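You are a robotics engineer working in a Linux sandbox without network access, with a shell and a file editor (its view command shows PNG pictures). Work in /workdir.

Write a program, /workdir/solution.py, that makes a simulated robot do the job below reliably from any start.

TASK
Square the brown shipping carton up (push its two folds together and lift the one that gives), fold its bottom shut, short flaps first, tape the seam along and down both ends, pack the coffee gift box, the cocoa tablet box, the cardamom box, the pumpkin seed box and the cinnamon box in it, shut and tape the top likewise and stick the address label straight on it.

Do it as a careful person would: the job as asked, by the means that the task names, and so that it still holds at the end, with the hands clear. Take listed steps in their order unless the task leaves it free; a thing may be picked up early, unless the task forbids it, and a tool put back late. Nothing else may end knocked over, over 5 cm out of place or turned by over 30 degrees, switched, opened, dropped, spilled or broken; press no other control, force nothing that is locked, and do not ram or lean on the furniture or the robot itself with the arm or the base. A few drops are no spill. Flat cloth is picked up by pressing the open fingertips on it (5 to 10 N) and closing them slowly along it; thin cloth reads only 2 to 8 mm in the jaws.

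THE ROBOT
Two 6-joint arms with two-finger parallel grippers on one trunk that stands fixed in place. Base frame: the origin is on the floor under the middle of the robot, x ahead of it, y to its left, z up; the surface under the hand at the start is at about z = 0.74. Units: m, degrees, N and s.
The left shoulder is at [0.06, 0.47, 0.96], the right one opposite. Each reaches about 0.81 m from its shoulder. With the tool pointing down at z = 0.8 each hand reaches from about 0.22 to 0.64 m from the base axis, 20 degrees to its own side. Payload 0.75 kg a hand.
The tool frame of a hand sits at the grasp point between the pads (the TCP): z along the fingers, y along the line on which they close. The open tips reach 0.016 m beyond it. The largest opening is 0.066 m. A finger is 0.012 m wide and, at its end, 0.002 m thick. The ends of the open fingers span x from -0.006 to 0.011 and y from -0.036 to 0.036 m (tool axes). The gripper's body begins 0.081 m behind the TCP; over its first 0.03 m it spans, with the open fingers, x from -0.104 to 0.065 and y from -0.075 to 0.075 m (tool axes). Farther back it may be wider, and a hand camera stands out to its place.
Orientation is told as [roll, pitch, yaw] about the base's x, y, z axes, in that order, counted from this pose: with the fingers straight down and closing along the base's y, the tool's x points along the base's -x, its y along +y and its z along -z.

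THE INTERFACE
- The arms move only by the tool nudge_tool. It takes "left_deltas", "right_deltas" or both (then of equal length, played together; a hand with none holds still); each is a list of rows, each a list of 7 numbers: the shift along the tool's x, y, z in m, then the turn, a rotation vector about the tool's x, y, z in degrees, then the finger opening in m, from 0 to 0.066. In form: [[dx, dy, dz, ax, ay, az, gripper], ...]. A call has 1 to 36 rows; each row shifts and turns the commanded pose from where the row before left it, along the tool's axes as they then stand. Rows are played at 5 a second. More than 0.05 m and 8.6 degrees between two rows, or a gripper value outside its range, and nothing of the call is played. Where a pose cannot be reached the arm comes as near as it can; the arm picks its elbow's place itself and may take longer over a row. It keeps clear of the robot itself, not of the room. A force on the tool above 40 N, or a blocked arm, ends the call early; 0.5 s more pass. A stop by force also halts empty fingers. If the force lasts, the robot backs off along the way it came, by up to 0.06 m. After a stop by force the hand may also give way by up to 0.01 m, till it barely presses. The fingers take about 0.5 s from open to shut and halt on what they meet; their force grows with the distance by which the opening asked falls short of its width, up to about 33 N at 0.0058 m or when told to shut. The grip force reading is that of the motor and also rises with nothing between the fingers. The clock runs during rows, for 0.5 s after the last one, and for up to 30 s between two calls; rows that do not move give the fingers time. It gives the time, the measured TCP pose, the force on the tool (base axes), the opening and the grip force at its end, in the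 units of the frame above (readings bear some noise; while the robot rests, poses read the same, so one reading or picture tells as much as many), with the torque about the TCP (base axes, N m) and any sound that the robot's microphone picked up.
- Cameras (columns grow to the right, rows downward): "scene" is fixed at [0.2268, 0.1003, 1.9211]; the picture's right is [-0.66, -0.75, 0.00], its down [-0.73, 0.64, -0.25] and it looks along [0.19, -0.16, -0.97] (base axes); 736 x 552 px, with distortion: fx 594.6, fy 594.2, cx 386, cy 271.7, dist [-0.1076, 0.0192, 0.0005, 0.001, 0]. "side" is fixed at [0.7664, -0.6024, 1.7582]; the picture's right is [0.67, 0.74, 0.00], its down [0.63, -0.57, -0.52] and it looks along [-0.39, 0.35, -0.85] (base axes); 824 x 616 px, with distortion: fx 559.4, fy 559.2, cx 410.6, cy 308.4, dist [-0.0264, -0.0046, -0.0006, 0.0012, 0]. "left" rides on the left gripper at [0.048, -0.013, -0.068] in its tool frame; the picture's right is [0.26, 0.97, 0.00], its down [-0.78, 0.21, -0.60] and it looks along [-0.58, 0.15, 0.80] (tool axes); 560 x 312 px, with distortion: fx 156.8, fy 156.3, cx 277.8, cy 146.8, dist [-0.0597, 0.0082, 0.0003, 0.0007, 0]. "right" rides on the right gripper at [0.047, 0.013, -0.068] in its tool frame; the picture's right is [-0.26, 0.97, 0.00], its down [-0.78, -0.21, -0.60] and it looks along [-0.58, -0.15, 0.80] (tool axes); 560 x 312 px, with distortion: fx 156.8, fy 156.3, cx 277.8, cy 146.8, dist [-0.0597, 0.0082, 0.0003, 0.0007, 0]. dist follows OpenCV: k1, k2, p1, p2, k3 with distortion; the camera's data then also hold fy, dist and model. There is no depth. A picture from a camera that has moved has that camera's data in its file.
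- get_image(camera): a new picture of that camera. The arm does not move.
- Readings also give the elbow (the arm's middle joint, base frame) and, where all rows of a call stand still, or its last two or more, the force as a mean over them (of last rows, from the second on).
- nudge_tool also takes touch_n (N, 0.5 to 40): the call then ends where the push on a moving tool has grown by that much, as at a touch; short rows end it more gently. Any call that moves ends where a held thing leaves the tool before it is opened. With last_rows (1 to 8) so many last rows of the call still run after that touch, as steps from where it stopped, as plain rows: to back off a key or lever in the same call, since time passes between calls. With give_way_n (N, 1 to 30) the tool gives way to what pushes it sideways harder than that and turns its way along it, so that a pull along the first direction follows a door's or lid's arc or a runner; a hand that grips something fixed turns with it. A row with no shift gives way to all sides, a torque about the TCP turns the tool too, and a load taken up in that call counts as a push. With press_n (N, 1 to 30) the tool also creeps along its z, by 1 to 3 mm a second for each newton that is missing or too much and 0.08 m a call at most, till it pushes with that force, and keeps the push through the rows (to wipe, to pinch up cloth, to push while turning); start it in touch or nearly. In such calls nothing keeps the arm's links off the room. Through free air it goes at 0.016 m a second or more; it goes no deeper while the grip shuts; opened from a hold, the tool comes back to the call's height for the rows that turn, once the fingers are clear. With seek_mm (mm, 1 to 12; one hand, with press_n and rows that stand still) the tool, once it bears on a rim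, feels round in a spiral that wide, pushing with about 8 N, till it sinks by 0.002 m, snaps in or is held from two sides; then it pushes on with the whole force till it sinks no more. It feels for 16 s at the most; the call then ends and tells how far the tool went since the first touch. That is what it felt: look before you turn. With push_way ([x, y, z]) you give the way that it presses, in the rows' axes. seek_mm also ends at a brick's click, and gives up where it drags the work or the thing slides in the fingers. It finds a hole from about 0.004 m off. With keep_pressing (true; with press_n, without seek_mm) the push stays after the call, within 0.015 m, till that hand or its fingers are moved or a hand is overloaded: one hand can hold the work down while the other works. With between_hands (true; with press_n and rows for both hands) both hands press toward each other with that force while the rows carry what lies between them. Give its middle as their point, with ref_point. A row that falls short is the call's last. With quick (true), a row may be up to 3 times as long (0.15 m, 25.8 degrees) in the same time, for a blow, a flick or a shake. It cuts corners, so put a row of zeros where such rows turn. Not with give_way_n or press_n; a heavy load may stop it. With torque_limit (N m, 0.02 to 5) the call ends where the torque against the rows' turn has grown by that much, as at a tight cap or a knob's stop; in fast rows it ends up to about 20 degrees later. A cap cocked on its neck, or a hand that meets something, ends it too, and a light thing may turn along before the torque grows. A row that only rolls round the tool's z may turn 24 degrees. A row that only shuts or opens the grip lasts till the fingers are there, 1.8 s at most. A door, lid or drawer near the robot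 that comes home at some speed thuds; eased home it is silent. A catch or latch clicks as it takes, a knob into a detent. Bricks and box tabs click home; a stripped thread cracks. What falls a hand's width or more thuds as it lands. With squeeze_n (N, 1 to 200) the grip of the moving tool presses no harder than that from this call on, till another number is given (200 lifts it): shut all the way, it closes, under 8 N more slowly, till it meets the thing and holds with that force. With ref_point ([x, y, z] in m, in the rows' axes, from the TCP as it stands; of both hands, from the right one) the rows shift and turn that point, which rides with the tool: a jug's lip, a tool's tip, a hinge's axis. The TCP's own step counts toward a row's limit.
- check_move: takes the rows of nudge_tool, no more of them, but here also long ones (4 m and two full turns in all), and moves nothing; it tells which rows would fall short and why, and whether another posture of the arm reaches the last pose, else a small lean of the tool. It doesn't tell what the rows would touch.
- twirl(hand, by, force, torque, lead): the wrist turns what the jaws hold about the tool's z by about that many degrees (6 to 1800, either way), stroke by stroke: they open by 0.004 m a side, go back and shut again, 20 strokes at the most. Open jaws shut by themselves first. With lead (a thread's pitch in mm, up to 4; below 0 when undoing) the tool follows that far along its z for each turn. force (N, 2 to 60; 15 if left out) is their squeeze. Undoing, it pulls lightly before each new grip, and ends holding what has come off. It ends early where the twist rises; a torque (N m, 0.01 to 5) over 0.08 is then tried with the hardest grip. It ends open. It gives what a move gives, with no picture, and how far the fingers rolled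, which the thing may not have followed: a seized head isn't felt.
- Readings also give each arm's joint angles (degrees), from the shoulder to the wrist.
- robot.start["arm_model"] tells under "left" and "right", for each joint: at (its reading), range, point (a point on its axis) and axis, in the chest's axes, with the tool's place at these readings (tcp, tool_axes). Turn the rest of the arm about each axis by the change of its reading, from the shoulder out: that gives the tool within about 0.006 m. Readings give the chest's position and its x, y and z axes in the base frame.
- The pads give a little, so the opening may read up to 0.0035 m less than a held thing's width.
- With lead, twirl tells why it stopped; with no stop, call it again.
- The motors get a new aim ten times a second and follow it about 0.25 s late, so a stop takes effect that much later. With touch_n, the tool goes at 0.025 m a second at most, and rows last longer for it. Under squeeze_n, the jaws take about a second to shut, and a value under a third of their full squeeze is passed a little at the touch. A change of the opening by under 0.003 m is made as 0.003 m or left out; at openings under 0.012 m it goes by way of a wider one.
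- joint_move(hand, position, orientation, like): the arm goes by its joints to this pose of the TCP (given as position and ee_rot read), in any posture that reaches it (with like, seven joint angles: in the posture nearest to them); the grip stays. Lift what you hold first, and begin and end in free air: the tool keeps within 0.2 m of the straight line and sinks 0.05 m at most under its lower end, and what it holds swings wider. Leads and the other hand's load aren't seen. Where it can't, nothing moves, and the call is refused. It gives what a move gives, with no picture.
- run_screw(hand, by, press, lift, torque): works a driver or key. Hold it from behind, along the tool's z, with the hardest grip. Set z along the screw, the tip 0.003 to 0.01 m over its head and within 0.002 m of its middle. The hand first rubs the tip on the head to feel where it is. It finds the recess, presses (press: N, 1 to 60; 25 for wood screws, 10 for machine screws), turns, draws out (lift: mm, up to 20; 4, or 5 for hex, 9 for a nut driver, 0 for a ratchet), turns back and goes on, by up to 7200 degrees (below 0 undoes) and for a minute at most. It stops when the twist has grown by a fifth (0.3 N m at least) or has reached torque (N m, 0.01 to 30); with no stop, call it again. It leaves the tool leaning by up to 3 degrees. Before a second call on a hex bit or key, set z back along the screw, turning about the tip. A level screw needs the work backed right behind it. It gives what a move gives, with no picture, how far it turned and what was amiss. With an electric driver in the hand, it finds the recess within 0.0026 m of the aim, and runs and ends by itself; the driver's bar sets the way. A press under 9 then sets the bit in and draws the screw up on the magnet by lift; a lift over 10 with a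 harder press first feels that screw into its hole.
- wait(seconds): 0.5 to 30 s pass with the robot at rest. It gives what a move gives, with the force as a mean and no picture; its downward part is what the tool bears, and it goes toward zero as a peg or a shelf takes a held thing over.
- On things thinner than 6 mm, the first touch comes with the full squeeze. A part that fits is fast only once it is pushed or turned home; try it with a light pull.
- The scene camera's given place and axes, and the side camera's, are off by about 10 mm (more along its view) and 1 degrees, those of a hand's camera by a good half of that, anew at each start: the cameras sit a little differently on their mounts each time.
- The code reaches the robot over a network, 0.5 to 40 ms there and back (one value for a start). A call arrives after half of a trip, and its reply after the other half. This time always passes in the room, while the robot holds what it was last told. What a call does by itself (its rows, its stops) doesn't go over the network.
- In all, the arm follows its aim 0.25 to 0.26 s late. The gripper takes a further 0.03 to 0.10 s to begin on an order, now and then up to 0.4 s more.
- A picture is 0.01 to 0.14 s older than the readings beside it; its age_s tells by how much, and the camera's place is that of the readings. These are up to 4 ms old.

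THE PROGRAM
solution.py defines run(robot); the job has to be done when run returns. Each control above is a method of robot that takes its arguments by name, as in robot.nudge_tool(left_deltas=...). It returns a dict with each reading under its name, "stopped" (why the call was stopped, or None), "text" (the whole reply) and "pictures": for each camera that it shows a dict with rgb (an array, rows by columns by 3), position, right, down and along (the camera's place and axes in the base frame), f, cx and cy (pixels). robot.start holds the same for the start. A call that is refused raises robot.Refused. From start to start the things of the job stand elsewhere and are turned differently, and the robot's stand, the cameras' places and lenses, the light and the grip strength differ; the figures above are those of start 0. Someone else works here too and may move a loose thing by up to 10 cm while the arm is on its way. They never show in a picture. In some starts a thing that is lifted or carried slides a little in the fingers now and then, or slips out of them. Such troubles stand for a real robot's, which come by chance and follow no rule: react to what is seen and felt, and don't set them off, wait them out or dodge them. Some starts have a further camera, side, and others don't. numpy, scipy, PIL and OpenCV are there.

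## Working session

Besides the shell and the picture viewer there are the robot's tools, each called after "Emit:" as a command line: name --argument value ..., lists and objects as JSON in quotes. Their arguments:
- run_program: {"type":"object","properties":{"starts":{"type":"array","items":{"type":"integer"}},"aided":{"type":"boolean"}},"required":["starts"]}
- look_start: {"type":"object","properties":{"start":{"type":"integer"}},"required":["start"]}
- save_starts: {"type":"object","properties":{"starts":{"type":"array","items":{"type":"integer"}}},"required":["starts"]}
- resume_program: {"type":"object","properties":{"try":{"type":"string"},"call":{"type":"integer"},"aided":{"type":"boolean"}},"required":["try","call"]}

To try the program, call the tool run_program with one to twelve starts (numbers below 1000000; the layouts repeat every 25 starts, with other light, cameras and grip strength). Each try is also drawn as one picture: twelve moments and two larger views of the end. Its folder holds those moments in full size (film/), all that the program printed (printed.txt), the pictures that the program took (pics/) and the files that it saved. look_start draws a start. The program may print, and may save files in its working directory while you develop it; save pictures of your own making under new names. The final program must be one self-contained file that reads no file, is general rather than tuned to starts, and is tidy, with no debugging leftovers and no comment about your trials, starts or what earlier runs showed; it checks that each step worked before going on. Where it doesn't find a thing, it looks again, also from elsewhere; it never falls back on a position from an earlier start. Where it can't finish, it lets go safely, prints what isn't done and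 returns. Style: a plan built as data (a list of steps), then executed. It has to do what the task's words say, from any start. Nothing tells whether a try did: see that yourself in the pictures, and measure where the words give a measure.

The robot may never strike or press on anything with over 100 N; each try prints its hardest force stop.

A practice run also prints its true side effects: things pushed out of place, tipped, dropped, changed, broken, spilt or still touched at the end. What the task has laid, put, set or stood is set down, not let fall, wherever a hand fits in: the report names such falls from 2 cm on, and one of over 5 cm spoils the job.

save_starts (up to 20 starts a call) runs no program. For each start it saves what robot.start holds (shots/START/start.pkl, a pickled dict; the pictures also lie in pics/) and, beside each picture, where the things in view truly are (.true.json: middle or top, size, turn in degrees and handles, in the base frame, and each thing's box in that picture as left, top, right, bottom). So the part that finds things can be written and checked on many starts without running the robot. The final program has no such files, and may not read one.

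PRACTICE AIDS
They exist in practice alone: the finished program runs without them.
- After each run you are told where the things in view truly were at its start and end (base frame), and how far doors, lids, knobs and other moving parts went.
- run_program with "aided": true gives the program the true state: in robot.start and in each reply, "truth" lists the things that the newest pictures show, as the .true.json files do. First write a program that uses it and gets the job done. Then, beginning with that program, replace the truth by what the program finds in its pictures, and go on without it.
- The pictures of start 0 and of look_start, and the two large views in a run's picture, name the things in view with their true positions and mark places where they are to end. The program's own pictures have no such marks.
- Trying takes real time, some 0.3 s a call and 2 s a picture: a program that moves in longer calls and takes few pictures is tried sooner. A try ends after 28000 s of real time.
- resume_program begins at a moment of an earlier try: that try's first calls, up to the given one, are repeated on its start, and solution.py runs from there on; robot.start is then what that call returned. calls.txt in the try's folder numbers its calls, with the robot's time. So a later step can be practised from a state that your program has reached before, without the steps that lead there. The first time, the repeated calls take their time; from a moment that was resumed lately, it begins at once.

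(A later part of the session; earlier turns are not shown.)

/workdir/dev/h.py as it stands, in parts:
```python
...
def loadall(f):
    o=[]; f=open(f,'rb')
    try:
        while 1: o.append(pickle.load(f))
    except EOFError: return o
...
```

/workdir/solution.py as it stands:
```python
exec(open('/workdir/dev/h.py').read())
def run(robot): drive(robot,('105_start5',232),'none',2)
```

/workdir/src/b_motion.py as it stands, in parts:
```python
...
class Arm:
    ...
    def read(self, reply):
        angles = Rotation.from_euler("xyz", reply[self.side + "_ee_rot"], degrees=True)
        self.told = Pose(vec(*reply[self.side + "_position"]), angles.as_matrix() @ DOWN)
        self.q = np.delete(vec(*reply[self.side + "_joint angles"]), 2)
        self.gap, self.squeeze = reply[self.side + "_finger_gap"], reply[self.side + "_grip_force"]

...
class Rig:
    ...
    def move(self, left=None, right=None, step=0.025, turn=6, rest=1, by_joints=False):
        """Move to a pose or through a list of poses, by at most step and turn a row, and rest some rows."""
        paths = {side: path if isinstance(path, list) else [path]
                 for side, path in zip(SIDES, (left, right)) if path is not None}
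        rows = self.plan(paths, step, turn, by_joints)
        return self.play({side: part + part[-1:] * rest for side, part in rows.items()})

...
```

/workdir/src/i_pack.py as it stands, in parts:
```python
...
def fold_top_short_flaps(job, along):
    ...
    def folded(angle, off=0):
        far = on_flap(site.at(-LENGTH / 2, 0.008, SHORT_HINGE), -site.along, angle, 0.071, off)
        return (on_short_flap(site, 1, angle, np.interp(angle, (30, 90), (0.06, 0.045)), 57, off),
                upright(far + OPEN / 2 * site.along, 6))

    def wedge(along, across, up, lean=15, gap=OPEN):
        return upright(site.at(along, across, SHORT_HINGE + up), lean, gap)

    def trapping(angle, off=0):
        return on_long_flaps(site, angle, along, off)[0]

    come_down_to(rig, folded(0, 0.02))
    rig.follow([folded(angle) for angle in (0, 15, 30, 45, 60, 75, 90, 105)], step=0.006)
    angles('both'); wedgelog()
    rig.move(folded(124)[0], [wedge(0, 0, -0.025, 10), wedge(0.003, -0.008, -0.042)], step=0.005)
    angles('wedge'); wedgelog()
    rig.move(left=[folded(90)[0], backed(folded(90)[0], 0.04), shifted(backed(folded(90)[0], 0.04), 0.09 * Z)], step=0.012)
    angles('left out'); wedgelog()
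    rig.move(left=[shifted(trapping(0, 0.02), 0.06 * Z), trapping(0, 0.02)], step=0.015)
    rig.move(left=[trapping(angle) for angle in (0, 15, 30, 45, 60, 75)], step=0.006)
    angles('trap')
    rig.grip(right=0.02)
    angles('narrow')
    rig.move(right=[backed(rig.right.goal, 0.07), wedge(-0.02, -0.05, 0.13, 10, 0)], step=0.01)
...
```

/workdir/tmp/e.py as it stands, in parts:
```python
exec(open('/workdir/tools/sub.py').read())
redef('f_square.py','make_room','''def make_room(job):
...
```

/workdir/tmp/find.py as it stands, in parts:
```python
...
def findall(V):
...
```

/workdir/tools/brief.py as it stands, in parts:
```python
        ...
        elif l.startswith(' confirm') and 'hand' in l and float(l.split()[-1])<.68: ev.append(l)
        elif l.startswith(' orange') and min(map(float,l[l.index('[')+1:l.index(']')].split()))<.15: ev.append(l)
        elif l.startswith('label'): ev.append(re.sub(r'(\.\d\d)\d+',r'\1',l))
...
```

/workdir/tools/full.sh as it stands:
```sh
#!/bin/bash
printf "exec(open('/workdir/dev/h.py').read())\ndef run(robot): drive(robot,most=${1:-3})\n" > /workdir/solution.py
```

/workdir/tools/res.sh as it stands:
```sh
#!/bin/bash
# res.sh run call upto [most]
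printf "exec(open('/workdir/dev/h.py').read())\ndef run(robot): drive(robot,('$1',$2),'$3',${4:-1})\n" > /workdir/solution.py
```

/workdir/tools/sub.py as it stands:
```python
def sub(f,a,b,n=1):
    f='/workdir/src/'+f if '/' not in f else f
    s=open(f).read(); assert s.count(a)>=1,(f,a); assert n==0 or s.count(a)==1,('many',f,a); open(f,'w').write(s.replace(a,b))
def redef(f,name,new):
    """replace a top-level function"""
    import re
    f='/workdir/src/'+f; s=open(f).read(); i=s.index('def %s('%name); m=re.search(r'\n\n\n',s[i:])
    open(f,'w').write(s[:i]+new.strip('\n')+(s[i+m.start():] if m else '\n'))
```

```bash
cd /workdir; cat tools/gunhand.py; python tools/gunhand.py 109_start5 380 456 | cut -c1-150 | tail -50
```

```text
"""python tools/gunhand.py run from to: the gun in the hand, call by call"""
import sys
exec(open('/workdir/dev/h.py').read())
run,a,b=sys.argv[1],int(sys.argv[2]),int(sys.argv[3])
D.record=False; D.out=sys.stdout
restore(None,run,max(m[0] for m in loadall('/workdir/runs/%s/marks.pkl'%run) if m[0]<a)); job=D.job
for n,k,r in loadall('/workdir/runs/%s/replies.pkl'%run):
    if not r or n>b or n<a-30: continue
    take(r)
    if 'left_position' not in r: continue
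    for arm in job.rig.arms.values(): arm.read(r)
    if n<a: continue
    ro,G=truegun(); P=job.rig.right.pose; C=ct(); site=job.site; M=np.array([site.along,site.across,Z])
    if ro is None: continue
    print(n,k[:5],'hand',mm((ro-P.p)@P.R),'turn',rotvec(P.R.T@G@DOWN@rot_z(180)).round().astype(int),'gap',job.rig.right.gap,'roller',mm(M@(ro-site.centre)-Z*site.level),'tcp',mm(M@(P.p-site.centre))[:2],'z',np.degrees(M@P.R[:,2])[[0,2]].round().astype(int),*( ['slid',mm(M@(C['c']-site.centre))[:2],'%.0f'%wrap(yaw_of(C['R'][:,1])-site.yaw,180),*['%.0f'%v for k_,v in sorted(C['fl'].items()) if k_[0] in 'fb' and v>20]] if C else []),'L',mm(M@(job.rig.left.tips-site.centre)-Z*site.level),*re.findall(r'heard: (.*)',r['text']),(r.get('stopped') or '')[:40])
401 nudge hand [180  34  67] turn [0 0 0] gap 0.0551 roller [-321 -121  -23] tcp [-145 -177] z [  0 -57] slid [ -4 -22] -0 90 90 90 L [ 52 -22  55] 
403 nudge hand [180  28  32] turn [0 0 0] gap 0.0551 roller [-321 -121  -23] tcp [-148 -181] z [  0 -57] slid [ -4 -22] -0 90 90 90 L [ 52 -22  55] 
404 nudge hand [180  28  -2] turn [0 0 0] gap 0.0551 roller [-321 -121  -23] tcp [-147 -182] z [  0 -57] slid [ -4 -22] -0 90 90 90 L [ 52 -22  55] 
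405 nudge hand [180  28  -2] turn [ 0  0 -1] gap 0.0551 roller [-321 -121  -24] tcp [-147 -180] z [  0 -57] slid [ -4 -22] -0 90 90 90 L [ 52 -22  55]
406 nudge hand [180  28  -2] turn [ 0  0 -1] gap 0.0218 roller [-321 -121  -24] tcp [-147 -180] z [  0 -57] slid [ -4 -22] -0 90 90 90 L [ 52 -23  55]
407 nudge hand [176  25  -7] turn [ 1  3 -1] gap 0.0218 roller [-187 -240  -34] tcp [-129 -261] z [25  0] slid [ -4 -22] -0 90 90 90 L [ 51 -23  55] 
408 nudge hand [175  28  -8] turn [1 3 0] gap 0.0218 roller [-173 -249   21] tcp [-126 -262] z [25 -1] slid [ -4 -22] -0 90 90 90 L [ 51 -23  55] 
409 nudge hand [175  27  -8] turn [1 3 0] gap 0.0218 roller [-181 -245   37] tcp [-128 -264] z [26  0] slid [ -4 -22] -0 90 90 90 L [ 51 -23  55] 
410 nudge hand [176  27  -7] turn [ 0  3 -1] gap 0.0218 roller [-181 -242   37] tcp [-126 -263] z [26  0] slid [ -4 -22] -0 90 90 90 L [ 51 -23  55] 
411 nudge hand [175  27  -9] turn [ 1  3 -1] gap 0.0218 roller [-203 -330  218] tcp [-181 -324] z [8 0] slid [ -4 -22] -0 90 90 90 L [ 51 -23  55] 
412 nudge hand [174  31  -5] turn [0 2 0] gap 0.0218 roller [-199 -175  410] tcp [-226 -187] z [-42  -2] slid [ -4 -22] -0 90 90 90 L [ 51 -23  55] 
413 joint hand [175  29  -5] turn [ 0  2 -1] gap 0.0218 roller [-195 -180  147] tcp [-220 -192] z [-42  -1] slid [ -4 -22] -0 90 90 90 L [ 51 -23  55]
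414 nudge hand [175  30  -5] turn [0 2 0] gap 0.0218 roller [-195 -184  140] tcp [-219 -198] z [-42  -1] slid [ -4 -22] -0 90 90 90 L [ 51 -23  55] 
415 nudge hand [174  29  -4] turn [0 2 0] gap 0.0218 roller [-196 -179  146] tcp [-219 -194] z [-42  -1] slid [ -4 -22] -0 90 90 90 L [ 51 -23  55] 
416 nudge hand [181  28   1] turn [0 0 0] gap 0.0218 roller [-185  -30  105] tcp [-196  -21] z [-1 -3] slid [ -4 -22] -0 90 90 90 L [ 51 -23  55] 
417 nudge hand [180  29  -1] turn [0 1 0] gap 0.0218 roller [-185  -32  100] tcp [-198  -22] z [-1 -3] slid [ -4 -22] -0 90 90 90 L [ 51 -23  55] 
420 nudge hand [181  29  -1] turn [0 1 0] gap 0.0218 roller [-148  -25    6] tcp [-163  -24] z [1 0] slid [ -4 -22] -0 90 90 90 L [ 51 -23  55] 
421 nudge hand [185 -27   0] turn [  0   0 -17] gap 0.0267 roller [-141  -22   19] tcp [-143  -24] z [-1  0] slid [ -4 -22] -0 90 90 90 L [ 51 -23  55
422 nudge hand [184 -30   1] turn [  0   0 -19] gap 0.0267 roller [-143  -22   33] tcp [-138  -24] z [-1  0] slid [ -4 -22] -0 90 90 90 L [ 51 -23  55
423 nudge hand [185 -30   1] turn [  0   0 -18] gap 0.0271 roller [-141  -21   50] tcp [-135  -23] z [-1  0] slid [ -4 -22] -0 90 90 90 L [ 51 -23  55
424 nudge hand [189  28   2] turn [0 0 0] gap 0.0218 roller [-121  -21   83] tcp [-128  -23] z [1 0] slid [ -4 -22] -0 90 90 90 L [ 51 -23  55] 
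427 nudge hand [189  28  -1] turn [0 1 0] gap 0.0218 roller [-117  -24   70] tcp [-117  -32] z [1 3] slid [ -4 -22] -0 90 90 90 L [ 51 -23  55] rip 
428 nudge hand [189  27  -1] turn [0 1 0] gap 0.0218 roller [-90 -25  70] tcp [-76 -31] z [1 2] slid [ -4 -22] -0 90 90 90 L [ 51 -23  55] rip 
429 nudge hand [190  26  -1] turn [ 0  1 -1] gap 0.0218 roller [-91 -24  70] tcp [-75 -31] z [1 2] slid [ -4 -22] -0 90 90 90 L [ 63 -13  82] 
430 nudge hand [189  28   1] turn [0 0 0] gap 0.0218 roller [-88 -23  70] tcp [-75 -32] z [1 2] slid [ -4 -22] -0 90 90 90 L [17 46 91] 
431 nudge hand [189  28   1] turn [0 0 0] gap 0.0218 roller [-87 -23  70] tcp [-74 -32] z [1 2] slid [ -4 -22] -0 90 90 90 L [10 44 53] 
432 nudge hand [190  27   0] turn [ 0  0 -1] gap 0.0218 roller [-54 -22  70] tcp [-21 -30] z [1 2] slid [ -4 -22] -0 90 90 90 L [ 9 44 53] rip, rip 
433 nudge hand [190  26   1] turn [ 0  0 -1] gap 0.0218 roller [-25 -23  71] tcp [ 32 -31] z [1 2] slid [ -4 -22] -0 90 90 90 L [ 9 44 53] rip 
434 nudge hand [189  27   0] turn [0 1 0] gap 0.0218 roller [  9 -23  70] tcp [ 85 -31] z [1 2] slid [ -4 -22] -0 90 90 90 L [ 9 44 53] rip, rip 
435 nudge hand [190  26  -1] turn [ 0  1 -1] gap 0.0218 roller [ 38 -24  70] tcp [137 -31] z [1 2] slid [ -4 -22] -0 90 90 90 L [ 9 44 53] rip 
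436 nudge hand [191  24  -1] turn [ 0  1 -1] gap 0.0218 roller [ 67 -25  70] tcp [186 -33] z [1 1] slid [ -4 -22] -0 90 90 90 L [ 9 44 53] rip, rip 
437 nudge hand [192  18   0] turn [ 0  1 -3] gap 0.0221 roller [ 93 -26  70] tcp [234 -33] z [1 1] slid [ -4 -22] -0 90 90 90 L [ 9 44 53] rip 
439 nudge hand [190  30  -1] turn [0 1 0] gap 0.0218 roller [154 -29  51] tcp [295 -31] z [0 0] slid [ -4 -22] -0 90 90 90 L [ 9 44 53] rip 
440 nudge hand [189  43  -4] turn [0 2 4] gap 0.0228 roller [135 -31  29] tcp [277 -32] z [1 0] slid [ -4 -22] -0 90 90 90 L [ 9 44 53] 
441 nudge hand [178  79  -6] turn [ 0  3 16] gap 0.0264 roller [134 -31  28] tcp [278 -33] z [2 0] slid [ -4 -22] -0 90 90 90 L [ 9 44 53] rip 
442 nudge hand [175  85  -8] turn [ 0  3 18] gap 0.0267 roller [136 -35  10] tcp [278 -33] z [1 0] slid [ -4 -22] -0 90 90 90 L [ 9 44 53] rip 
443 nudge hand [175  84  -9] turn [ 0  3 17] gap 0.0267 roller [135 -34  -5] tcp [277 -33] z [2 0] slid [ -4 -22] -0 90 90 90 L [ 9 44 53] snap, rip 
444 nudge hand [175  86  -6] turn [ 0  3 18] gap 0.0267 roller [135 -36   1] tcp [259 -32] z [ 1 -1] slid [ -4 -22] -0 90 90 90 L [ 9 44 53] rip 
445 nudge hand [174  85  -6] turn [ 0  3 18] gap 0.0271 roller [134 -36   2] tcp [237 -32] z [ 1 -1] slid [ -4 -22] -0 90 90 90 L [ 9 45 53] 
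446 nudge hand [174  85  -5] turn [ 0  2 18] gap 0.0271 roller [136 -36   0] tcp [222 -32] z [ 1 -1] slid [ -4 -22] -0 90 90 90 L [ 9 45 53] snap 
447 nudge hand [174  82  -5] turn [ 0  2 17] gap 0.0264 roller [193 -35  95] tcp [247 -30] z [ 0 -1] slid [ -4 -22] -0 90 90 90 L [ 9 45 53] 
448 nudge hand [175  83  -4] turn [ 0  2 17] gap 0.0264 roller [194 -33  96] tcp [247 -30] z [0 0] slid [ -4 -22] -0 90 90 90 L [ 53  87 122] 
449 nudge hand [175  83  -4] turn [ 0  2 17] gap 0.0264 roller [194 -32  98] tcp [248 -30] z [0 0] slid [ -4 -22] -0 90 90 90 L [415 446 270] 
450 nudge hand [189  48   3] turn [0 0 5] gap 0.0231 roller [ -15 -139  258] tcp [ -28 -142] z [0 0] slid [ -4 -22] 0 90 90 L [416 445 270] 
451 nudge hand [192  38   2] turn [0 0 2] gap 0.0221 roller [-200 -171  130] tcp [-223 -197] z [-42   0] slid [ -4 -22] -0 90 90 L [416 445 269] 
452 joint hand [193  35   8] turn [ 0 -2  1] gap 0.0218 roller [-211 -164  387] tcp [-231 -189] z [-42  -2] slid [ -4 -22] -0 90 90 L [416 444 269] 
453 nudge hand [85 47 68] turn [ 1  7 12] gap 0.0 roller [-191 -197  389] tcp [-202 -274] z [-15   2] slid [ -4 -22] -0 90 90 L [416 444 269] thud, th
454 nudge hand [-125 -141  -15] turn [-1  9 36] gap 0.0 roller [-194 -247  395] tcp [-132 -261] z [25  0] slid [ -4 -22] -0 90 90 90 L [416 444 269] t
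455 joint hand [-133 -144  -17] turn [-1  9 36] gap 0.0 roller [-195 -247  395] tcp [-131 -262] z [25  0] slid [ -4 -22] -0 90 90 90 L [416 444 269] 
456 nudge hand [-141 -146  -17] turn [-1  9 34] gap 0.0 roller [-195 -248  395] tcp [-127 -263] z [25  0] slid [ -4 -22] -0 90 90 90 L [416 444 269] 
```

```bash
cd /workdir; grep -l "left the tool" runs/*/log.txt | while read f; do awk -v f=$f '/^MARK/{s=$3} /left the tool/{printf "%s %s %s; ", substr(f,6,12), s, $2}' $f; done; echo; python - <<'EOF'
exec(open('/workdir/dev/h.py').read())
R={n:r for n,k,r in loadall('/workdir/runs/109_start5/replies.pkl')}
for n in range(449,455):
    r=R[n]; print(n,r['time_s'],np.round(r['right_joint angles']).astype(int),r['right_position'],r['right_finger_gap'],r['right_grip_force'],r['right_contact_force'],[ (t['centre'],t['yaw'],t['tilt']) for t in r['truth'] if 'gun' in t['name']])
print(R[453]['text'][:600])
EOF
grep -E "^(45[0-4]|21[89]|22[0-3])\b" runs/109_start5/calls.txt | cut -c1-200
```

```text
032_start0/l call 59; 032_start0/l call 68; 054_start0/l 175 179; 090_start4/l coffee 220; 109_start5/l put_gun_back 453; 
449 1102.3 [ 81   7   0 118  24 -37 -60] [0.19, 0.053, 1.0823] 0.0264 21.0 [1.1, 3.2, -9.7] [([0.227, 0.038, 1.034], -27.0, 88)]
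450 1106.7 [ 25 -14   0 107 -86 -43  76] [0.394, -0.1625, 1.2507] 0.0231 21.1 [-8.6, -2.3, -9.2] [([0.42, -0.17, 1.19], -18.0, 90)]
451 1110.8 [ 20   0   0 118   0 -28   0] [0.5539, -0.2944, 1.1212] 0.0221 21.7 [0.1, 0.0, -0.4] [([0.562, -0.307, 1.057], 112.0, 90)]
452 1112.6 [20  0  0 66  1 25  0] [0.5634, -0.2894, 1.38] 0.0218 21.3 [-11.1, -3.3, -14.7] [([0.573, -0.304, 1.315], 100.0, 90)]
453 1116.8 [  -8   -7    0   96   93   59 -101] [0.5069, -0.359, 1.2757] 0.0 15.3 [0.1, 0.2, -0.2] []
454 1122.0 [  -7   24    0  108   84   96 -161] [0.4497, -0.3167, 1.0121] 0.0 15.4 [-0.6, 0.5, 3.4] []
time_s: 1116.8
left_position: [0.2156, 0.5599, 1.0819]
left_ee_rot: [0.1, -10.0, 30.4]
left_contact_force: [-1.0, -0.1, 0.2]
left_ft_torque: [-0.1, 0.02, -0.03]
left_finger_gap: 0.0657
left_grip_force: 0.0
left_joint angles: [-29.9, -40.7, 0.0, 120.6, -0.2, 90.1, 0.5]
left_elbow: [-0.0699, 0.3952, 1.226]
right_position: [0.5069, -0.359, 1.2757]
right_ee_rot: [-104.7, -80.1, 155.5]
right_contact_force: [0.1, 0.2, -0.2]
right_ft_torque: [-0.12, -0.01, 0.04]
right_finger_gap: 0.0
right_grip_force: 15.3
right_joint angles: [-7.9, -6.7, 0.0, 96.3, 92.6, 58.9, -100.7]
right_elbow: [0.0839, -0.4731, 
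218 537.7 s nudge_tool
219 538.6 s nudge_tool
220 538.6 s get_image
221 540.1 s nudge_tool
222 541.9 s nudge_tool
223 543.6 s nudge_tool
450 1106.7 s nudge_tool
451 1110.8 s nudge_tool
452 1112.6 s joint_move
453 1116.8 s nudge_tool
454 1122.0 s nudge_tool
```

```bash
cd /workdir; tools/res.sh 109_start5 448 put_gun_back 1
```

```text
(no output)
```

Emit:
resume_program --try "109_start5" --call 448 --aided true

```text
start 5: the program ran to its end; ended at 1143 s after 12 calls; force stops 0; side effects: none; picture: runs/110_start5/film.png
truly, at the start (base frame, m): brown shipping carton middle [0.498, 0.154, 0.742], turned -87.0 degrees; coffee gift box middle [0.571, 0.541, 0.76], turned -14.0 degrees; brown shipping carton inside top [0.454, 0.152, 0.828], turned -87.0 degrees; cocoa tablet box middle [0.489, 0.349, 0.758], turned 142.0 degrees; cardamom box middle [0.39, 0.556, 0.755], turned 162.0 degrees; pumpkin seed box middle [0.459, -0.443, 0.756], turned 77.0 degrees; cinnamon box middle [0.622, -0.407, 0.754], turned 111.0 degrees; address label middle [0.63, 0.41, 0.815], turned -90.0 degrees; brown shipping carton back bottom flap middle [0.412, -0.02, 0.752], turned to 0.0 degrees (shut 90.0, open 0.0); brown shipping carton back wall middle [0.506, -0.016, 0.752], turned to 178.0 degrees (shut 90.0, open 0.0); brown shipping carton front bottom flap middle [0.404, 0.15, 0.742], turned to 0.0 degrees (shut 90.0, open 0.0); brown shipping carton left bottom flap middle [0.407, 0.185, 0.749], turned to 0.0 degrees (shut 90.0, open 0.0); brown shipping carton back top flap middle [0.599, -0.012, 0.752], turned to 0.0 degrees (shut 90.0, open 0.0); red tape gun middle [0.529, -0.228, 0.769], turned 5.0 degrees; brown shipping carton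 left wall middle [0.497, 0.189, 0.749], turned to 2.0 degrees (shut 90.0, open 0.0); brown shipping carton left top flap middle [0.587, 0.193, 0.749], turned to 0.0 degrees (shut 90.0, open 0.0)
truly, at the end (base frame, m): brown shipping carton middle [0.386, -0.118, 0.792], turned 158.0 degrees; coffee gift box middle [0.456, -0.105, 0.767], turned -114.0 degrees; cocoa tablet box middle [0.352, -0.056, 0.765], turned 66.0 degrees; cardamom box middle [0.396, 0.022, 0.762], turned 68.0 degrees; pumpkin seed box middle [0.493, -0.019, 0.763], turned -112.0 degrees; cinnamon box middle [0.484, -0.025, 0.793], turned 69.0 degrees; address label middle [0.63, 0.41, 0.815], turned -90.0 degrees
truly, parts that move: brown shipping carton back bottom flap turns from 90 (shut) to 0 (open) degrees: 0 at the start, 0 to 90.1 on the way, 90 at the end; brown shipping carton back wall turns from 90 (shut) to 0 (open) degrees: 178 at the start, 88 to 178 on the way, 88.1 at the end; brown shipping carton front bottom flap turns from 90 (shut) to 0 (open) degrees: 0 at the start, 0 to 90.2 on the way, 90 at the end; brown shipping carton left bottom flap turns from 90 (shut) to 0 (open) degrees: 0 at the start, 0 to 89.9 on the way, 89.7 at the end; brown shipping carton back top flap turns from 90 (shut) to 0 (open) degrees: 0 at the start, -0.8 to 90.3 on the way, 53 at the end; brown shipping carton left wall turns from 90 (shut) to 0 (open) degrees: 2 at the start, 2 to 92 on the way, 91.9 at the end; brown shipping carton left top flap turns from 90 (shut) to 0 (open) degrees: 0 at the start, 0 to 100.7 on the way, 88.8 at the end; brown shipping carton front top flap turns from 90 (shut) to 0 (open) degrees: 1.4 at the start, -6.5 to 90.3 on the way, 52.5 at the end
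```

```bash
cd /workdir; cat runs/110*/log.txt | cut -c1-140
```

```text
MARK 448 put_gun_back
over 455 roller in hand [190  29  14] turn [-1.  -5.4  0.3] gap 0.0218 lag [1 1 0] [  -6   25  108   83   97 -160]
laid 457 roller in hand [192  30  -6] turn [ 0.1  0.6 -0.1] gap 0.0218 lag [ 0  5 -5] [  28   40   87    1   52 -156]
done 0s 460 STALE th=92 c [417 -37 792] yaw=-22.3 tilt=0 roll=180 fb=90 lb=90 bt=53 ft=52 lt=89 rt=89 lag [-4 -2 -1] [-2  0  0]
MARK 460 end
```

```bash
cd /workdir; for r in 096_start7 096_start13 100_start0 100_start1 105_start2 109_start5; do echo $r; grep -E "^(left out|trap|right out)" runs/$r/log.txt | sed 's/ [bflr]b=[0-9]*//g; s/tilt=0//; s/roll=180//; s/th=92//' | tr -s ' ' | cut -c1-120; done
```

```text
096_start7
left out 337 c [421 -30 792] yaw=-22.1 ft=-4 lt=106 rt=110 lag [-4 0 -5] [3 3 7]
trap 339 c [420 -33 793] yaw=-21.6 bt=65 lt=106 rt=110 lag [6 2 8] [2 1 6]
right out 343 c [417 -37 792] yaw=-21.8 bt=90 lt=90 rt=90 lag [ 2 -5 15] [-1 3 2]
096_start13
left out 340 c [418 -32 792] yaw=-22.5 lt=108 rt=112 lag [ 1 0 -3] [2 2 2]
trap 342 c [418 -34 792] yaw=-21.9 bt=59 lt=107 rt=112 lag [ 9 0 11] [2 0 2]
right out 346 c [416 -37 792] yaw=-21.8 bt=90 lt=90 rt=90 lag [ 4 -6 13] [-1 -1 -2]
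100_start0
left out 363 c [423 -28 792] yaw=-22.8 ft=-6 lt=101 rt=110 lag [-1 0 -6] [ 2 4 12]
trap 365 c [423 -33 792] yaw=-21.2 bt=61 ft=-3 lt=101 rt=109 lag [ 8 3 11] [ 3 -1 11]
right out 369 c [419 -37 792] yaw=-20.4 bt=90 lt=90 rt=90 lag [ 1 -4 14] [-2 3 1]
100_start1
left out 357 c [421 -31 792] yaw=-22.9 lt=106 rt=112 lag [-3 0 -3] [2 2 3]
trap 359 c [420 -34 792] yaw=-21.6 bt=62 lt=106 rt=111 lag [6 2 8] [ 3 -1 3]
right out 363 c [417 -37 792] yaw=-21.3 bt=90 lt=90 rt=90 lag [ 1 -5 13] [ 0 -2 2]
105_start2
left out 351 c [421 -27 792] yaw=-22.4 ft=-5 lt=106 rt=110 lag [ 0 1 -5] [3 2 6]
trap 353 c [420 -31 792] yaw=-21.5 bt=63 ft=-3 lt=107 rt=110 lag [6 1 8] [ 2 -2 5]
right out 357 c [416 -35 792] yaw=-21.3 bt=90 lt=90 rt=90 lag [ 1 -5 13] [ 0 0 -1]
109_start5
left out 340 c [425 -19 792] yaw=-23.1 ft=-4 lt=94 rt=112 lag [ 2 1 -8] [-4 5 13]
trap 342 c [423 -51 792] yaw=-9.6 bt=8 lt=87 rt=112 lag [ 5 10 1] [ 0 0 13]
right out 346 c [419 -65 792] yaw=-4.3 bt=4 lt=85 rt=67 lag [1 1 8] [-1 5 -1]
left out 377 c [421 -21 793] yaw=-22.4 ft=-7 lt=101 rt=107 lag [ 0 1 -6] [ 0 2 13]
trap 379 c [421 -25 793] yaw=-21.6 bt=62 ft=-6 lt=102 rt=106 lag [5 1 8] [ 2 -2 13]
right out 383 c [418 -31 792] yaw=-22.5 bt=90 lt=90 rt=90 lag [ 1 -5 11] [-4 4 -3]
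```

```bash
cd /workdir; for r in 096_start7 096_start13 100_start0 100_start1 105_start2 109_start5; do echo $r; grep -A1 -E "^(both|wedge)" runs/$r/log.txt | grep -v '^--' | sed 's/ [bflr]b=[0-9]*//g; s/tilt=0//; s/roll=180//; s/th=92//; s/c \[.*yaw=[-0-9.]*//' | tr -s ' ' | paste - - | cut -c1-150; grep -B1 -A2 "gauge" runs/$r/log.txt | grep right; done; grep -A2 gauge runs/105_start5/log.txt
```

```text
096_start7
both 335 lt=96 rt=85 lag [ 2 -4 12] [ 1 4 11]	 right tips [-17 11 -6] lag [ 0 4 11] slid [-2 1] 0.0
wedge 336 ft=-4 lt=106 rt=110 lag [ 1 -2 6] [3 4 7]	 right tips [ 1 0 -35] lag [-1 5 7] slid [ 1 -2] -0.4
   right [ 0.9 -0.1 -0.4 -2.1 -1.4  2.2] [-4  0 -2] [0.3 0.6] [ 0  1 -3]
096_start13
both 338 lt=103 rt=86 lag [ 6 -3 10] [ 3 -2 1]	 right tips [-19 11 -15] lag [-4 -1 1] slid [-3 -4] -1.2
wedge 339 lt=108 rt=112 lag [ 3 -1 3] [3 3 3]	 right tips [ 2 3 -39] lag [-2 4 3] slid [ 0 -7] -1.2
   right [-0.2 -0.3  0.5 -1.2 -0.6  1.9] [-3  0 -5] [ 0.1 -0.1] [-5  2 -3]
100_start0
both 361 lt=93 rt=87 lag [ 3 -2 9] [ 1 2 12]	 right tips [-17 9 -4] lag [-1 2 12] slid [-2 2] 0.1
wedge 362 ft=-6 lt=101 rt=109 lag [2 1 6] [ 2 4 11]	 right tips [ 5 -3 -30] lag [ 0 5 11] slid [-2 0] -0.3
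   right [-0.1  0.1  0.  -0.2  1.1  2.1] [ 0  0 -4] [0.5 0.2] [-6 -5 11]
100_start1
both 355 lt=98 rt=85 lag [ 3 -4 10] [4 1 6]	 right tips [-19 12 -10] lag [-4 2 6] slid [-3 -1] -0.8
wedge 356 lt=106 rt=111 lag [ 0 -2 4] [3 3 3]	 right tips [ 4 -1 -38] lag [-1 4 3] slid [-2 -3] -1.2
   right [ 0.4  0.1 -0.2 -1.1 -0.3  0.2] [-4  0 -6] [ 0.1 -0.3] [-2 -1 -3]
105_start2
both 349 lt=102 rt=85 lag [ 3 -4 10] [ 3 -3 4]	 right tips [-19 7 -13] lag [-4 -2 4] slid [-3 -1] -0.4
wedge 350 ft=-5 lt=106 rt=110 lag [ 2 -2 5] [3 2 6]	 right tips [ 2 -2 -36] lag [-2 3 6] slid [-1 -3] -0.5
   right [-0.7 -1.   0.4  1.2 -1.5  4.7] [-3 -3 -5] [0.2 0.5] [6 0 0]
109_start5
both 338 lt=90 rt=90 lag [6 0 5] [-2 5 16]	 right tips [-12 15 0] lag [ 4 3 16] slid [-2 -3] -1.3
wedge 339 ft=-4 lt=94 rt=112 lag [4 2 3] [-3 7 13]	 right tips [ 11 0 -28] lag [ 6 5 13] slid [-2 -3] -1.3
both 375 lt=91 rt=94 lag [3 1 2] [ 1 2 14]	 right tips [-18 12 -2] lag [ 0 2 14] slid [-1 -1] 0.2
wedge 376 ft=-7 lt=101 rt=108 lag [3 0 5] [ 1 2 13]	 right tips [ 4 -3 -28] lag [ 0 3 13] slid [ 0 -2] 0.1
  gauge [-5  2] -0.08 edge 0.316 tape [4 2] 0.8 addr [-1 -2] 0.0 coff [ 0 -2] 0.7 card [ 1 -3] 0.0 pump [2 2] 2.2 cinn [-2  2] 0.4 coco [ 0 -1] -0.2
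   left [ 0.3  0.1  0.1 -1.4  1.7 -2.4] [ 1  0 -2] [0.  0.3] [-2  1 -2]
   right [ 0.1 -0.2  0.2 -0.5  0.9 -0.6] [-3  2 -3] [-0.   0.1] [-2  2  4]
```

```bash
cd /workdir; python - <<'EOF'
exec(open('/workdir/tools/sub.py').read())
sub('i_pack.py','''    rig.move(folded(124)[0], [wedge(0, 0, -0.025, 10), wedge(0.003, -0.008, -0.042)], step=0.005)
''','''    rig.move(folded(124)[0], [wedge(-0.004, 0, -0.025, 10), wedge(0, -0.008, -0.04)], step=0.005)
    rig.move(right=wedge(0.001 - rig.right.lag @ site.along, -0.008, -0.039 - rig.right.lag[2] / 2), step=0.005)
''')
EOF
tools/full.sh 3
```

```text
(no output)
```

Emit:
run_program --starts '[3,8,24,6]' --aided true

```text
start 3: the program ran to its end; ended at 1214 s after 512 calls; force stops 0; side effects: none; picture: runs/111_start3/film.png
truly, at the start (base frame, m): coffee gift box middle [0.33, 0.209, 0.76], turned 105.0 degrees; brown shipping carton inside top [0.425, 0.015, 0.828], turned -90.0 degrees; cocoa tablet box middle [0.479, 0.252, 0.758], turned -159.0 degrees; cardamom box middle [0.404, 0.396, 0.755], turned 61.0 degrees; pumpkin seed box middle [0.425, -0.576, 0.756], turned 176.0 degrees; cinnamon box middle [0.587, -0.537, 0.754], turned 99.0 degrees; address label middle [0.58, 0.26, 0.815], turned -90.0 degrees; brown shipping carton back bottom flap middle [0.376, -0.155, 0.752], turned to 0.0 degrees (shut 90.0, open 0.0); brown shipping carton left bottom flap middle [0.38, 0.05, 0.749], turned to 0.0 degrees (shut 90.0, open 0.0); brown shipping carton right bottom flap middle [0.38, -0.19, 0.745], turned to -0.0 degrees (shut 90.0, open 0.0); brown shipping carton front bottom flap middle [0.376, 0.015, 0.742], turned to 0.0 degrees (shut 90.0, open 0.0); brown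 shipping carton left wall middle [0.47, 0.05, 0.749], turned to 2.0 degrees (shut 90.0, open 0.0); brown shipping carton back wall middle [0.47, -0.155, 0.752], turned to 178.0 degrees (shut 90.0, open 0.0); brown shipping carton right wall middle [0.47, -0.19, 0.745], turned to 2.0 degrees (shut 90.0, open 0.0); brown shipping carton left top flap middle [0.56, 0.05, 0.749], turned to 0.0 degrees (shut 90.0, open 0.0); brown shipping carton back top flap middle [0.564, -0.155, 0.752], turned to 0.0 degrees (shut 90.0, open 0.0)
truly, at the end (base frame, m): brown shipping carton middle [0.397, -0.15, 0.792], turned 156.0 degrees; coffee gift box middle [0.465, -0.14, 0.767], turned -108.0 degrees; brown shipping carton inside top [0.433, -0.071, 0.748], turned 156.0 degrees; cocoa tablet box middle [0.363, -0.095, 0.765], turned -113.0 degrees; pumpkin seed box middle [0.503, -0.05, 0.763], turned 70.0 degrees; cinnamon box middle [0.497, -0.059, 0.793], turned 70.0 degrees; address label middle [0.449, -0.036, 0.845], turned -116.0 degrees
truly, parts that move: brown shipping carton back bottom flap turns from 90 (shut) to 0 (open) degrees: 0 at the start, -7.2 to 90.3 on the way, 90 at the end; brown shipping carton left bottom flap turns from 90 (shut) to 0 (open) degrees: 0 at the start, -0.8 to 172 on the way, 89.7 at the end; brown shipping carton right bottom flap turns from 90 (shut) to 0 (open) degrees: -0 at the start, -0.5 to 172 on the way, 89.7 at the end; brown shipping carton front bottom flap turns from 90 (shut) to 0 (open) degrees: 0 at the start, -1.4 to 90.3 on the way, 90 at the end; brown shipping carton left wall turns from 90 (shut) to 0 (open) degrees: 2 at the start, 2 to 135 on the way, 92 at the end; brown shipping carton back wall turns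 from 90 (shut) to 0 (open) degrees: 178 at the start, 45 to 178 on the way, 88 at the end; brown shipping carton right wall turns from 90 (shut) to 0 (open) degrees: 2 at the start, 2 to 135 on the way, 92 at the end; brown shipping carton left top flap turns from 90 (shut) to 0 (open) degrees: 0 at the start, -1.3 to 105.6 on the way, 89.8 at the end
Trouble: the coffee gift box is not between the fingers

start 8: the program ran to its end; ended at 1140 s after 478 calls; force stops 0; side effects: none; picture: runs/111_start8/film.png
truly, at the start (base frame, m): coffee gift box middle [0.609, 0.448, 0.76], turned -27.0 degrees; brown shipping carton inside top [0.418, 0.056, 0.828], turned -90.0 degrees; cocoa tablet box middle [0.535, 0.278, 0.758], turned -173.0 degrees; cardamom box middle [0.383, 0.437, 0.755], turned 128.0 degrees; pumpkin seed box middle [0.417, -0.57, 0.756], turned -89.0 degrees; cinnamon box middle [0.648, -0.45, 0.754], turned -68.0 degrees; address label middle [0.647, 0.285, 0.815], turned -72.0 degrees; brown shipping carton left bottom flap middle [0.373, 0.091, 0.749], turned to 0.0 degrees (shut 90.0, open 0.0); brown shipping carton left wall middle [0.463, 0.091, 0.749], turned to 2.0 degrees (shut 90.0, open 0.0); brown shipping carton front bottom flap middle [0.369, 0.056, 0.742], turned to 0.0 degrees (shut 90.0, open 0.0); brown shipping carton back bottom flap middle [0.368, -0.114, 0.752], turned to 0.0 degrees (shut 90.0, open 0.0); brown shipping carton right bottom flap middle [0.372, -0.149, 0.745], turned to -0.0 degrees (shut 90.0, open 0.0); brown shipping carton left top flap middle [0.553, 0.091, 0.749], turned to 0.0 degrees (shut 90.0, open 0.0); brown shipping carton back wall middle [0.462, -0.114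, 0.752], turned to 178.0 degrees (shut 90.0, open 0.0); brown shipping carton right wall middle [0.462, -0.149, 0.745], turned to 2.0 degrees (shut 90.0, open 0.0); brown shipping carton front top flap middle [0.557, 0.055, 0.742], turned to 0.0 degrees (shut 90.0, open 0.0)
truly, at the end (base frame, m): brown shipping carton middle [0.373, -0.123, 0.792], turned 157.0 degrees; coffee gift box middle [0.437, -0.114, 0.767], turned -113.0 degrees; brown shipping carton inside top [0.406, -0.043, 0.748], turned 157.0 degrees; cocoa tablet box middle [0.341, -0.063, 0.765], turned -112.0 degrees; cardamom box middle [0.383, 0.012, 0.762], turned 66.0 degrees; pumpkin seed box middle [0.473, -0.026, 0.763], turned 68.0 degrees; cinnamon box middle [0.468, -0.038, 0.793], turned -111.0 degrees; address label middle [0.421, -0.008, 0.845], turned -113.0 degrees
truly, parts that move: brown shipping carton left bottom flap turns from 90 (shut) to 0 (open) degrees: 0 at the start, -1 to 172 on the way, 89.7 at the end; brown shipping carton left wall turns from 90 (shut) to 0 (open) degrees: 2 at the start, 2 to 135 on the way, 92 at the end; brown shipping carton front bottom flap turns from 90 (shut) to 0 (open) degrees: 0 at the start, -1.4 to 90.3 on the way, 90 at the end; brown shipping carton back bottom flap turns from 90 (shut) to 0 (open) degrees: 0 at the start, -7.9 to 90.4 on the way, 90 at the end; brown shipping carton right bottom flap turns from 90 (shut) to 0 (open) degrees: -0 at the start, -0.2 to 171.5 on the way, 89.8 at the end; brown shipping carton left top flap turns from 90 (shut) to 0 (open) degrees: 0 at the start, -1.1 to 108 on the way, 90 at the end; brown shipping carton back wall turns from 90 (shut) to 0 (open) degrees: 178 at the start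, 45 to 178 on the way, 88 at the end; brown shipping carton right wall turns from 90 (shut) to 0 (open) degrees: 2 at the start, 2 to 135 on the way, 92 at the end

start 24: the program ran to its end; ended at 1129 s after 449 calls; force stops 0; side effects: none; picture: runs/111_start24/film.png
truly, at the start (base frame, m): brown shipping carton middle [0.47, 0.165, 0.742], turned -90.0 degrees; coffee gift box middle [0.361, 0.523, 0.76], turned 86.0 degrees; brown shipping carton inside top [0.425, 0.165, 0.828], turned -90.0 degrees; cocoa tablet box middle [0.346, 0.417, 0.758], turned 104.0 degrees; cardamom box middle [0.471, 0.377, 0.755], turned 26.0 degrees; pumpkin seed box middle [0.446, -0.381, 0.756], turned -139.0 degrees; cinnamon box middle [0.549, -0.369, 0.754], turned -143.0 degrees; address label middle [0.58, 0.41, 0.815], turned -90.0 degrees; brown shipping carton back bottom flap middle [0.376, -0.005, 0.752], turned to 0.0 degrees (shut 90.0, open 0.0); brown shipping carton back wall middle [0.47, -0.005, 0.752], turned to 178.0 degrees (shut 90.0, open 0.0); brown shipping carton left bottom flap middle [0.38, 0.2, 0.749], turned to 0.0 degrees (shut 90.0, open 0.0); brown shipping carton front bottom flap middle [0.376, 0.165, 0.742], turned to 0.0 degrees (shut 90.0, open 0.0); brown shipping carton back top flap middle [0.564, -0.005, 0.752], turned to 0.0 degrees (shut 90.0, open 0.0); red tape gun middle [0.479, -0.228, 0.769], turned 5.0 degrees; brown shipping carton left wall middle [0.47, 0.2, 0.749], turned to 2.0 degrees (shut 90.0, open 0.0); label feeder middle [0.606, 0.41, 0.777], turned -90.0 degrees
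truly, at the end (base frame, m): brown shipping carton middle [0.394, -0.106, 0.792], turned 157.0 degrees; coffee gift box middle [0.47, -0.099, 0.767], turned -106.0 degrees; brown shipping carton inside top [0.428, -0.026, 0.748], turned 157.0 degrees; cocoa tablet box middle [0.359, -0.044, 0.765], turned 67.0 degrees; cardamom box middle [0.406, 0.03, 0.762], turned 68.0 degrees; pumpkin seed box middle [0.498, -0.011, 0.763], turned -111.0 degrees; cinnamon box middle [0.489, -0.017, 0.793], turned -111.0 degrees; address label middle [0.446, 0.008, 0.845], turned -113.0 degrees
truly, parts that move: brown shipping carton back bottom flap turns from 90 (shut) to 0 (open) degrees: 0 at the start, -6.9 to 90.3 on the way, 90 at the end; brown shipping carton back wall turns from 90 (shut) to 0 (open) degrees: 178 at the start, 45 to 178 on the way, 88 at the end; brown shipping carton left bottom flap turns from 90 (shut) to 0 (open) degrees: 0 at the start, -1 to 172 on the way, 89.8 at the end; brown shipping carton front bottom flap turns from 90 (shut) to 0 (open) degrees: 0 at the start, -1.4 to 90.3 on the way, 90 at the end; brown shipping carton back top flap turns from 90 (shut) to 0 (open) degrees: 0 at the start, -0.5 to 90.3 on the way, 90.2 at the end; brown shipping carton left wall turns from 90 (shut) to 0 (open) degrees: 2 at the start, 2 to 135 on the way, 92 at the end; brown shipping carton left top flap turns from 90 (shut) to 0 (open) degrees: 0 at the start, -1.3 to 106.3 on the way, 89.9 at the end; brown shipping carton front top flap turns from 90 (shut) to 0 (open) degrees: 0 at the start, -3.3 to 90.3 on the way, 90.1 at the end

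start 6: the program ran to its end; ended at 1106 s after 462 calls; force stops 0; side effects: none; picture: runs/111_start6/film.png
truly, at the start (base frame, m): coffee gift box middle [0.574, 0.467, 0.76], turned 129.0 degrees; brown shipping carton inside top [0.354, 0.026, 0.828], turned -85.0 degrees; cocoa tablet box middle [0.499, 0.29, 0.758], turned -141.0 degrees; cardamom box middle [0.347, 0.216, 0.755], turned 150.0 degrees; pumpkin seed box middle [0.345, -0.498, 0.756], turned -31.0 degrees; cinnamon box middle [0.619, -0.498, 0.754], turned -128.0 degrees; address label middle [0.639, 0.298, 0.815], turned -62.0 degrees; brown shipping carton left wall middle [0.395, 0.065, 0.749], turned to 2.0 degrees (shut 90.0, open 0.0); brown shipping carton back bottom flap middle [0.321, -0.148, 0.752], turned to 0.0 degrees (shut 90.0, open 0.0); brown shipping carton left top flap middle [0.485, 0.074, 0.749], turned to 0.0 degrees (shut 90.0, open 0.0); brown shipping carton left bottom flap middle [0.306, 0.057, 0.749], turned to 0.0 degrees (shut 90.0, open 0.0); brown shipping carton back wall middle [0.414, -0.139, 0.752], turned to 178.0 degrees (shut 90.0, open 0.0); brown shipping carton right bottom flap middle [0.328, -0.182, 0.745], turned to -0.0 degrees (shut 90.0, open 0.0); brown shipping carton right wall middle [0.418, -0.174, 0.745], turned to 2.0 degrees (shut 90.0, open 0.0); brown shipping carton front top flap middle [0.492, 0.039, 0.742], turned to 0.0 degrees (shut 90.0, open 0.0); brown shipping carton front bottom flap middle [0.305, 0.022, 0.742], turned to 0.0 degrees (shut 90.0, open 0.0)
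truly, at the end (base frame, m): brown shipping carton middle [0.372, -0.126, 0.792], turned 158.0 degrees; coffee gift box middle [0.439, -0.116, 0.767], turned 71.0 degrees; brown shipping carton inside top [0.405, -0.046, 0.748], turned 158.0 degrees; cocoa tablet box middle [0.339, -0.062, 0.765], turned 68.0 degrees; cardamom box middle [0.384, 0.013, 0.762], turned 67.0 degrees; pumpkin seed box middle [0.475, -0.028, 0.763], turned 68.0 degrees; cinnamon box middle [0.473, -0.036, 0.793], turned -113.0 degrees; address label middle [0.422, -0.012, 0.845], turned -112.0 degrees
truly, parts that move: brown shipping carton left wall turns from 90 (shut) to 0 (open) degrees: 2 at the start, 2 to 135 on the way, 92 at the end; brown shipping carton back bottom flap turns from 90 (shut) to 0 (open) degrees: 0 at the start, -6.6 to 90.3 on the way, 90 at the end; brown shipping carton left top flap turns from 90 (shut) to 0 (open) degrees: 0 at the start, -1.3 to 108.7 on the way, 90 at the end; brown shipping carton left bottom flap turns from 90 (shut) to 0 (open) degrees: 0 at the start, -0.2 to 172 on the way, 89.7 at the end; brown shipping carton back wall turns from 90 (shut) to 0 (open) degrees: 178 at the start, 45 to 178 on the way, 88 at the end; brown shipping carton right bottom flap turns from 90 (shut) to 0 (open) degrees: -0 at the start, -0.4 to 172 on the way, 89.7 at the end; brown shipping carton right wall turns from 90 (shut) to 0 (open) degrees: 2 at the start, 2 to 135 on the way, 92 at the end; brown shipping carton front top flap turns from 90 (shut) to 0 (open) degrees: 0 at the start, -5.8 to 90.3 on the way, 90.1 at the end
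```

```bash
cd /workdir; sed -i "s/split()))<.15/split()))<.11/" tools/brief.py; python tools/brief.py 111 8 | cut -c1-700
```

```text
== 111_start3
   pack_box_coff:STOP 237 row 5 (left hand): the held thing left the tool; the commande
  @ pack_box_coff 226
      seen 226 [398 -1] [159 87 1 0 -1 3] err [-3 0] yaw 0.6 th -4.6 match 0.83 0.88 0.89
     done 3s 226 th=92 c [402 -1 792] yaw=-22.0 roll=180 rb=90 lag [0 0 1] [-2 -4 0]
      confirm 231 coff hand 0.97
      over 231 coff [329 219] 15 err [0 1] -0.2 match 0.72
     room [32]
     STOP 237 stopped in row 5 (left hand): the held thing left the tool; the commanded pose is now the
      coff lifted 238 hand [-9 7 72] tilt 0 lag [-4 -2 9] gap 0.0
     TROUBLE 238 pack_box_coff the coffee gift box is not between the fingers
     at 238 th=92 c [402 -1 792] yaw=-22.1 roll=180 bb=90 fb=90 rb=90 lag [3 -4 9] [-3 -5 0]
    confirm 285 coco hand 0.64;  confirm 475 addr hand 0.65; label 0.84 [2 39] -2.02; The carton is done | last rub_label
== 111_start6
   rub_label:REACH 459; label 0.93 [0 38] -0.09; The carton is done | last rub_label
== 111_start8
   label 0.95 [0 38] -0.45; The carton is done | last rub_label
== 111_start24
   tape_near_end:SND 388 snap rip; rub_label:REACH 446; label 0.95 [-2 39] -0.53; The carton is done | last rub_label
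```

```bash
cd /workdir; python - <<'EOF'
exec(open('/workdir/dev/h.py').read())
R={n:r for n,k,r in loadall('/workdir/runs/111_start3/replies.pkl')}
for n in range(235,239):
    r=R[n]; print(n,r['time_s'],r['left_position'],r['left_finger_gap'],r['left_grip_force'],r['left_contact_force'],[ (t['centre'],t['yaw'],t['tilt']) for t in r['truth'] if 'coff' in t['name']],re.findall('heard.*',r['text']))
EOF
for r in 111_start3 111_start8 111_start24 111_start6 109_start5 105_start2; do echo $r; grep -E "^   (coff|coco|card|pump|cinn) (lifted|over|down)" runs/$r/log.txt | sed 's/ tilt.*//' | tr -s ' ' | awk '{printf "%s;", $0} END {print ""}' | sed 's/ [0-9]* hand//g; s/\[ /[/g; s/; [a-z]* \(over\|down\)//g; s/lifted//g'; grep -E "^(shut|over|laid) " runs/$r/log.txt | sed 's/ gap.*//; s/ [0-9]* roller in hand//' | tr -s ' ' | tr '\n' ';'; echo; grep -E "^(room|dragged)" runs/$r/log.txt | tr '\n' ' '; echo; done
```

```text
235 543.2 [0.3413, 0.2094, 0.7829] 0.066 0.0 [1.8, -0.8, 3.8] [([0.33, 0.209, 0.76], 105.0, 0)] []
236 545.0 [0.341, 0.2093, 0.7824] 0.0524 32.8 [2.3, -0.4, 9.2] [([0.33, 0.207, 0.76], 104.0, 0)] []
237 547.0 [0.3383, 0.2107, 0.8242] 0.0 25.4 [-2.1, 2.3, -0.3] [([0.328, 0.21, 0.76], 103.0, 0)] []
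238 547.9 [0.3414, 0.2075, 0.837] 0.0 26.3 [7.5, -4.1, -4.9] [([0.328, 0.21, 0.76], 103.0, 0)] []
111_start3
 coff  [-9 7 72]; coff  [4 -1 17] [2 1 14] [4 1 15]; coco  [11 -1 15] [12 0 14] [11 -1 15]; card  [11 -1 8] [11 0 7] [10 -1 7]; pump  [6 1 9] [1 -2 14] [3 -1 14]; cinn  [-3 1 14] [0 2 18] [-1 1 18];
shut [178 28 -3] turn [ 0. 0.1 -0.7];over [188 29 14] turn [-0.5 -2.7 0.1];laid [193 32 -4] turn [0.1 0.5 0.4];shut [180 26 -3] turn [ 0. 0.1 -1.4];over [181 32 0] turn [0.3 1.8 0.8];laid [188 30 -2] turn [-0. -0.1 0.2];
room [32] room [33] room [-21] dragged [-50   0   0] room [20] room [49] room [58] room [30] 
111_start8
 coff  [5 -1 15] [4 0 12] [3 0 17]; coco  [6 0 10] [6 0 9] [5 0 15]; card  [10 0 10] [11 1 10] [11 2 10]; pump  [1 -1 13] [3 -1 16] [3 1 16]; cinn  [-7 0 10] [-5 1 11] [-5 0 11];
shut [182 32 -3] turn [0. 0.1 0.4];over [189 30 6] turn [-0.3 -1.8 0.9];laid [192 29 -5] turn [ 0.2 1.2 -0.7];shut [181 29 -2] turn [-0. -0.2 -0.7];over [183 30 -4] turn [0.2 1.4 1. ];laid [187 30 -4] turn [ 0.2 0.8 -0.2];
room [18] room [-12] dragged [-30   0   0] room [14] room [127] room [71] room [30] 
111_start24
 coff  [4 2 13] [4 1 18] [6 0 18]; coco  [5 1 11] [10 0 11] [9 0 11]; card  [7 2 8] [8 1 13] [8 2 14]; pump  [6 0 11] [5 0 12] [6 0 12]; cinn  [-3 -1 9] [-2 1 9] [-3 0 10];
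shut [179 32 -3] turn [0. 0. 0.5];over [185 32 0] turn [-0.1 -0.3 0.4];laid [188 32 -2] turn [0. 0.2 0.3];shut [178 32 -3] turn [0. 0. 0.4];over [185 32 4] turn [-0.2 -1.4 0.4];laid [186 32 -4] turn [0.1 0.7 0.5];
room [12] room [43] room [-15] dragged [-30 -10   0] room [16] room [6] room [28] 
111_start6
 coff  [0 1 15] [-3 0 13] [-3 -1 14]; coco  [10 1 12] [9 -1 10] [10 -2 10]; card  [9 0 9] [7 1 8] [7 0 9]; pump  [3 -2 9] [3 -3 14] [3 -1 14]; cinn  [-6 1 9] [-7 3 11] [-7 1 10];
shut [179 34 0] turn [-0.1 -0.3 1.1];over [181 29 2] turn [0. 0.1 0.9];laid [185 31 3] turn [-0.2 -1.2 0.5];shut [181 32 -3] turn [0.1 0.4 0.8];over [182 31 -6] turn [0.4 2.3 1.3];laid [186 29 3] turn [-0.2 -1.3 -0.5];
room [31] room [13] room [26] room [36] room [30] 
109_start5
 coco  [9 -1 14] [11 -2 16] [10 -1 16]; card  [8 -2 6] [10 0 7] [9 2 7]; pump  [4 0 9] [6 -2 11] [4 -2 17]; cinn  [-7 -1 10] [-7 3 11] [-7 2 12];
shut [180 28 -2] turn [-0. -0.2 -0.7];over [-141 -146 -17] turn [-1.1 9.5 33.7];laid [ 26 111 -431] turn [ 39.6 -75.5 62.4];
room [-21] dragged [-50   0   0] room [20] room [118] room [36] room [73] 
105_start2
 coff  [5 -2 15] [5 2 15] [6 1 15]; coco  [8 1 10] [11 -2 10] [9 -1 11]; card  [8 -3 7] [9 0 7] [10 0 7]; pump  [7 2 13] [6 -2 16] [7 0 15]; cinn  [-5 3 8] [-5 2 9] [-4 1 8];
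shut [182 32 -2] turn [-0. -0.2 0.3];over [186 30 8] turn [-0.4 -2.3 0.9];laid [190 28 -4] turn [ 0.1 0.7 -0.9];shut [181 29 -2] turn [-0. -0. -0.4];over [183 31 -2] turn [0.2 1.1 1. ];laid [187 31 -2] turn [ 0. 0.1 -0.2];
```

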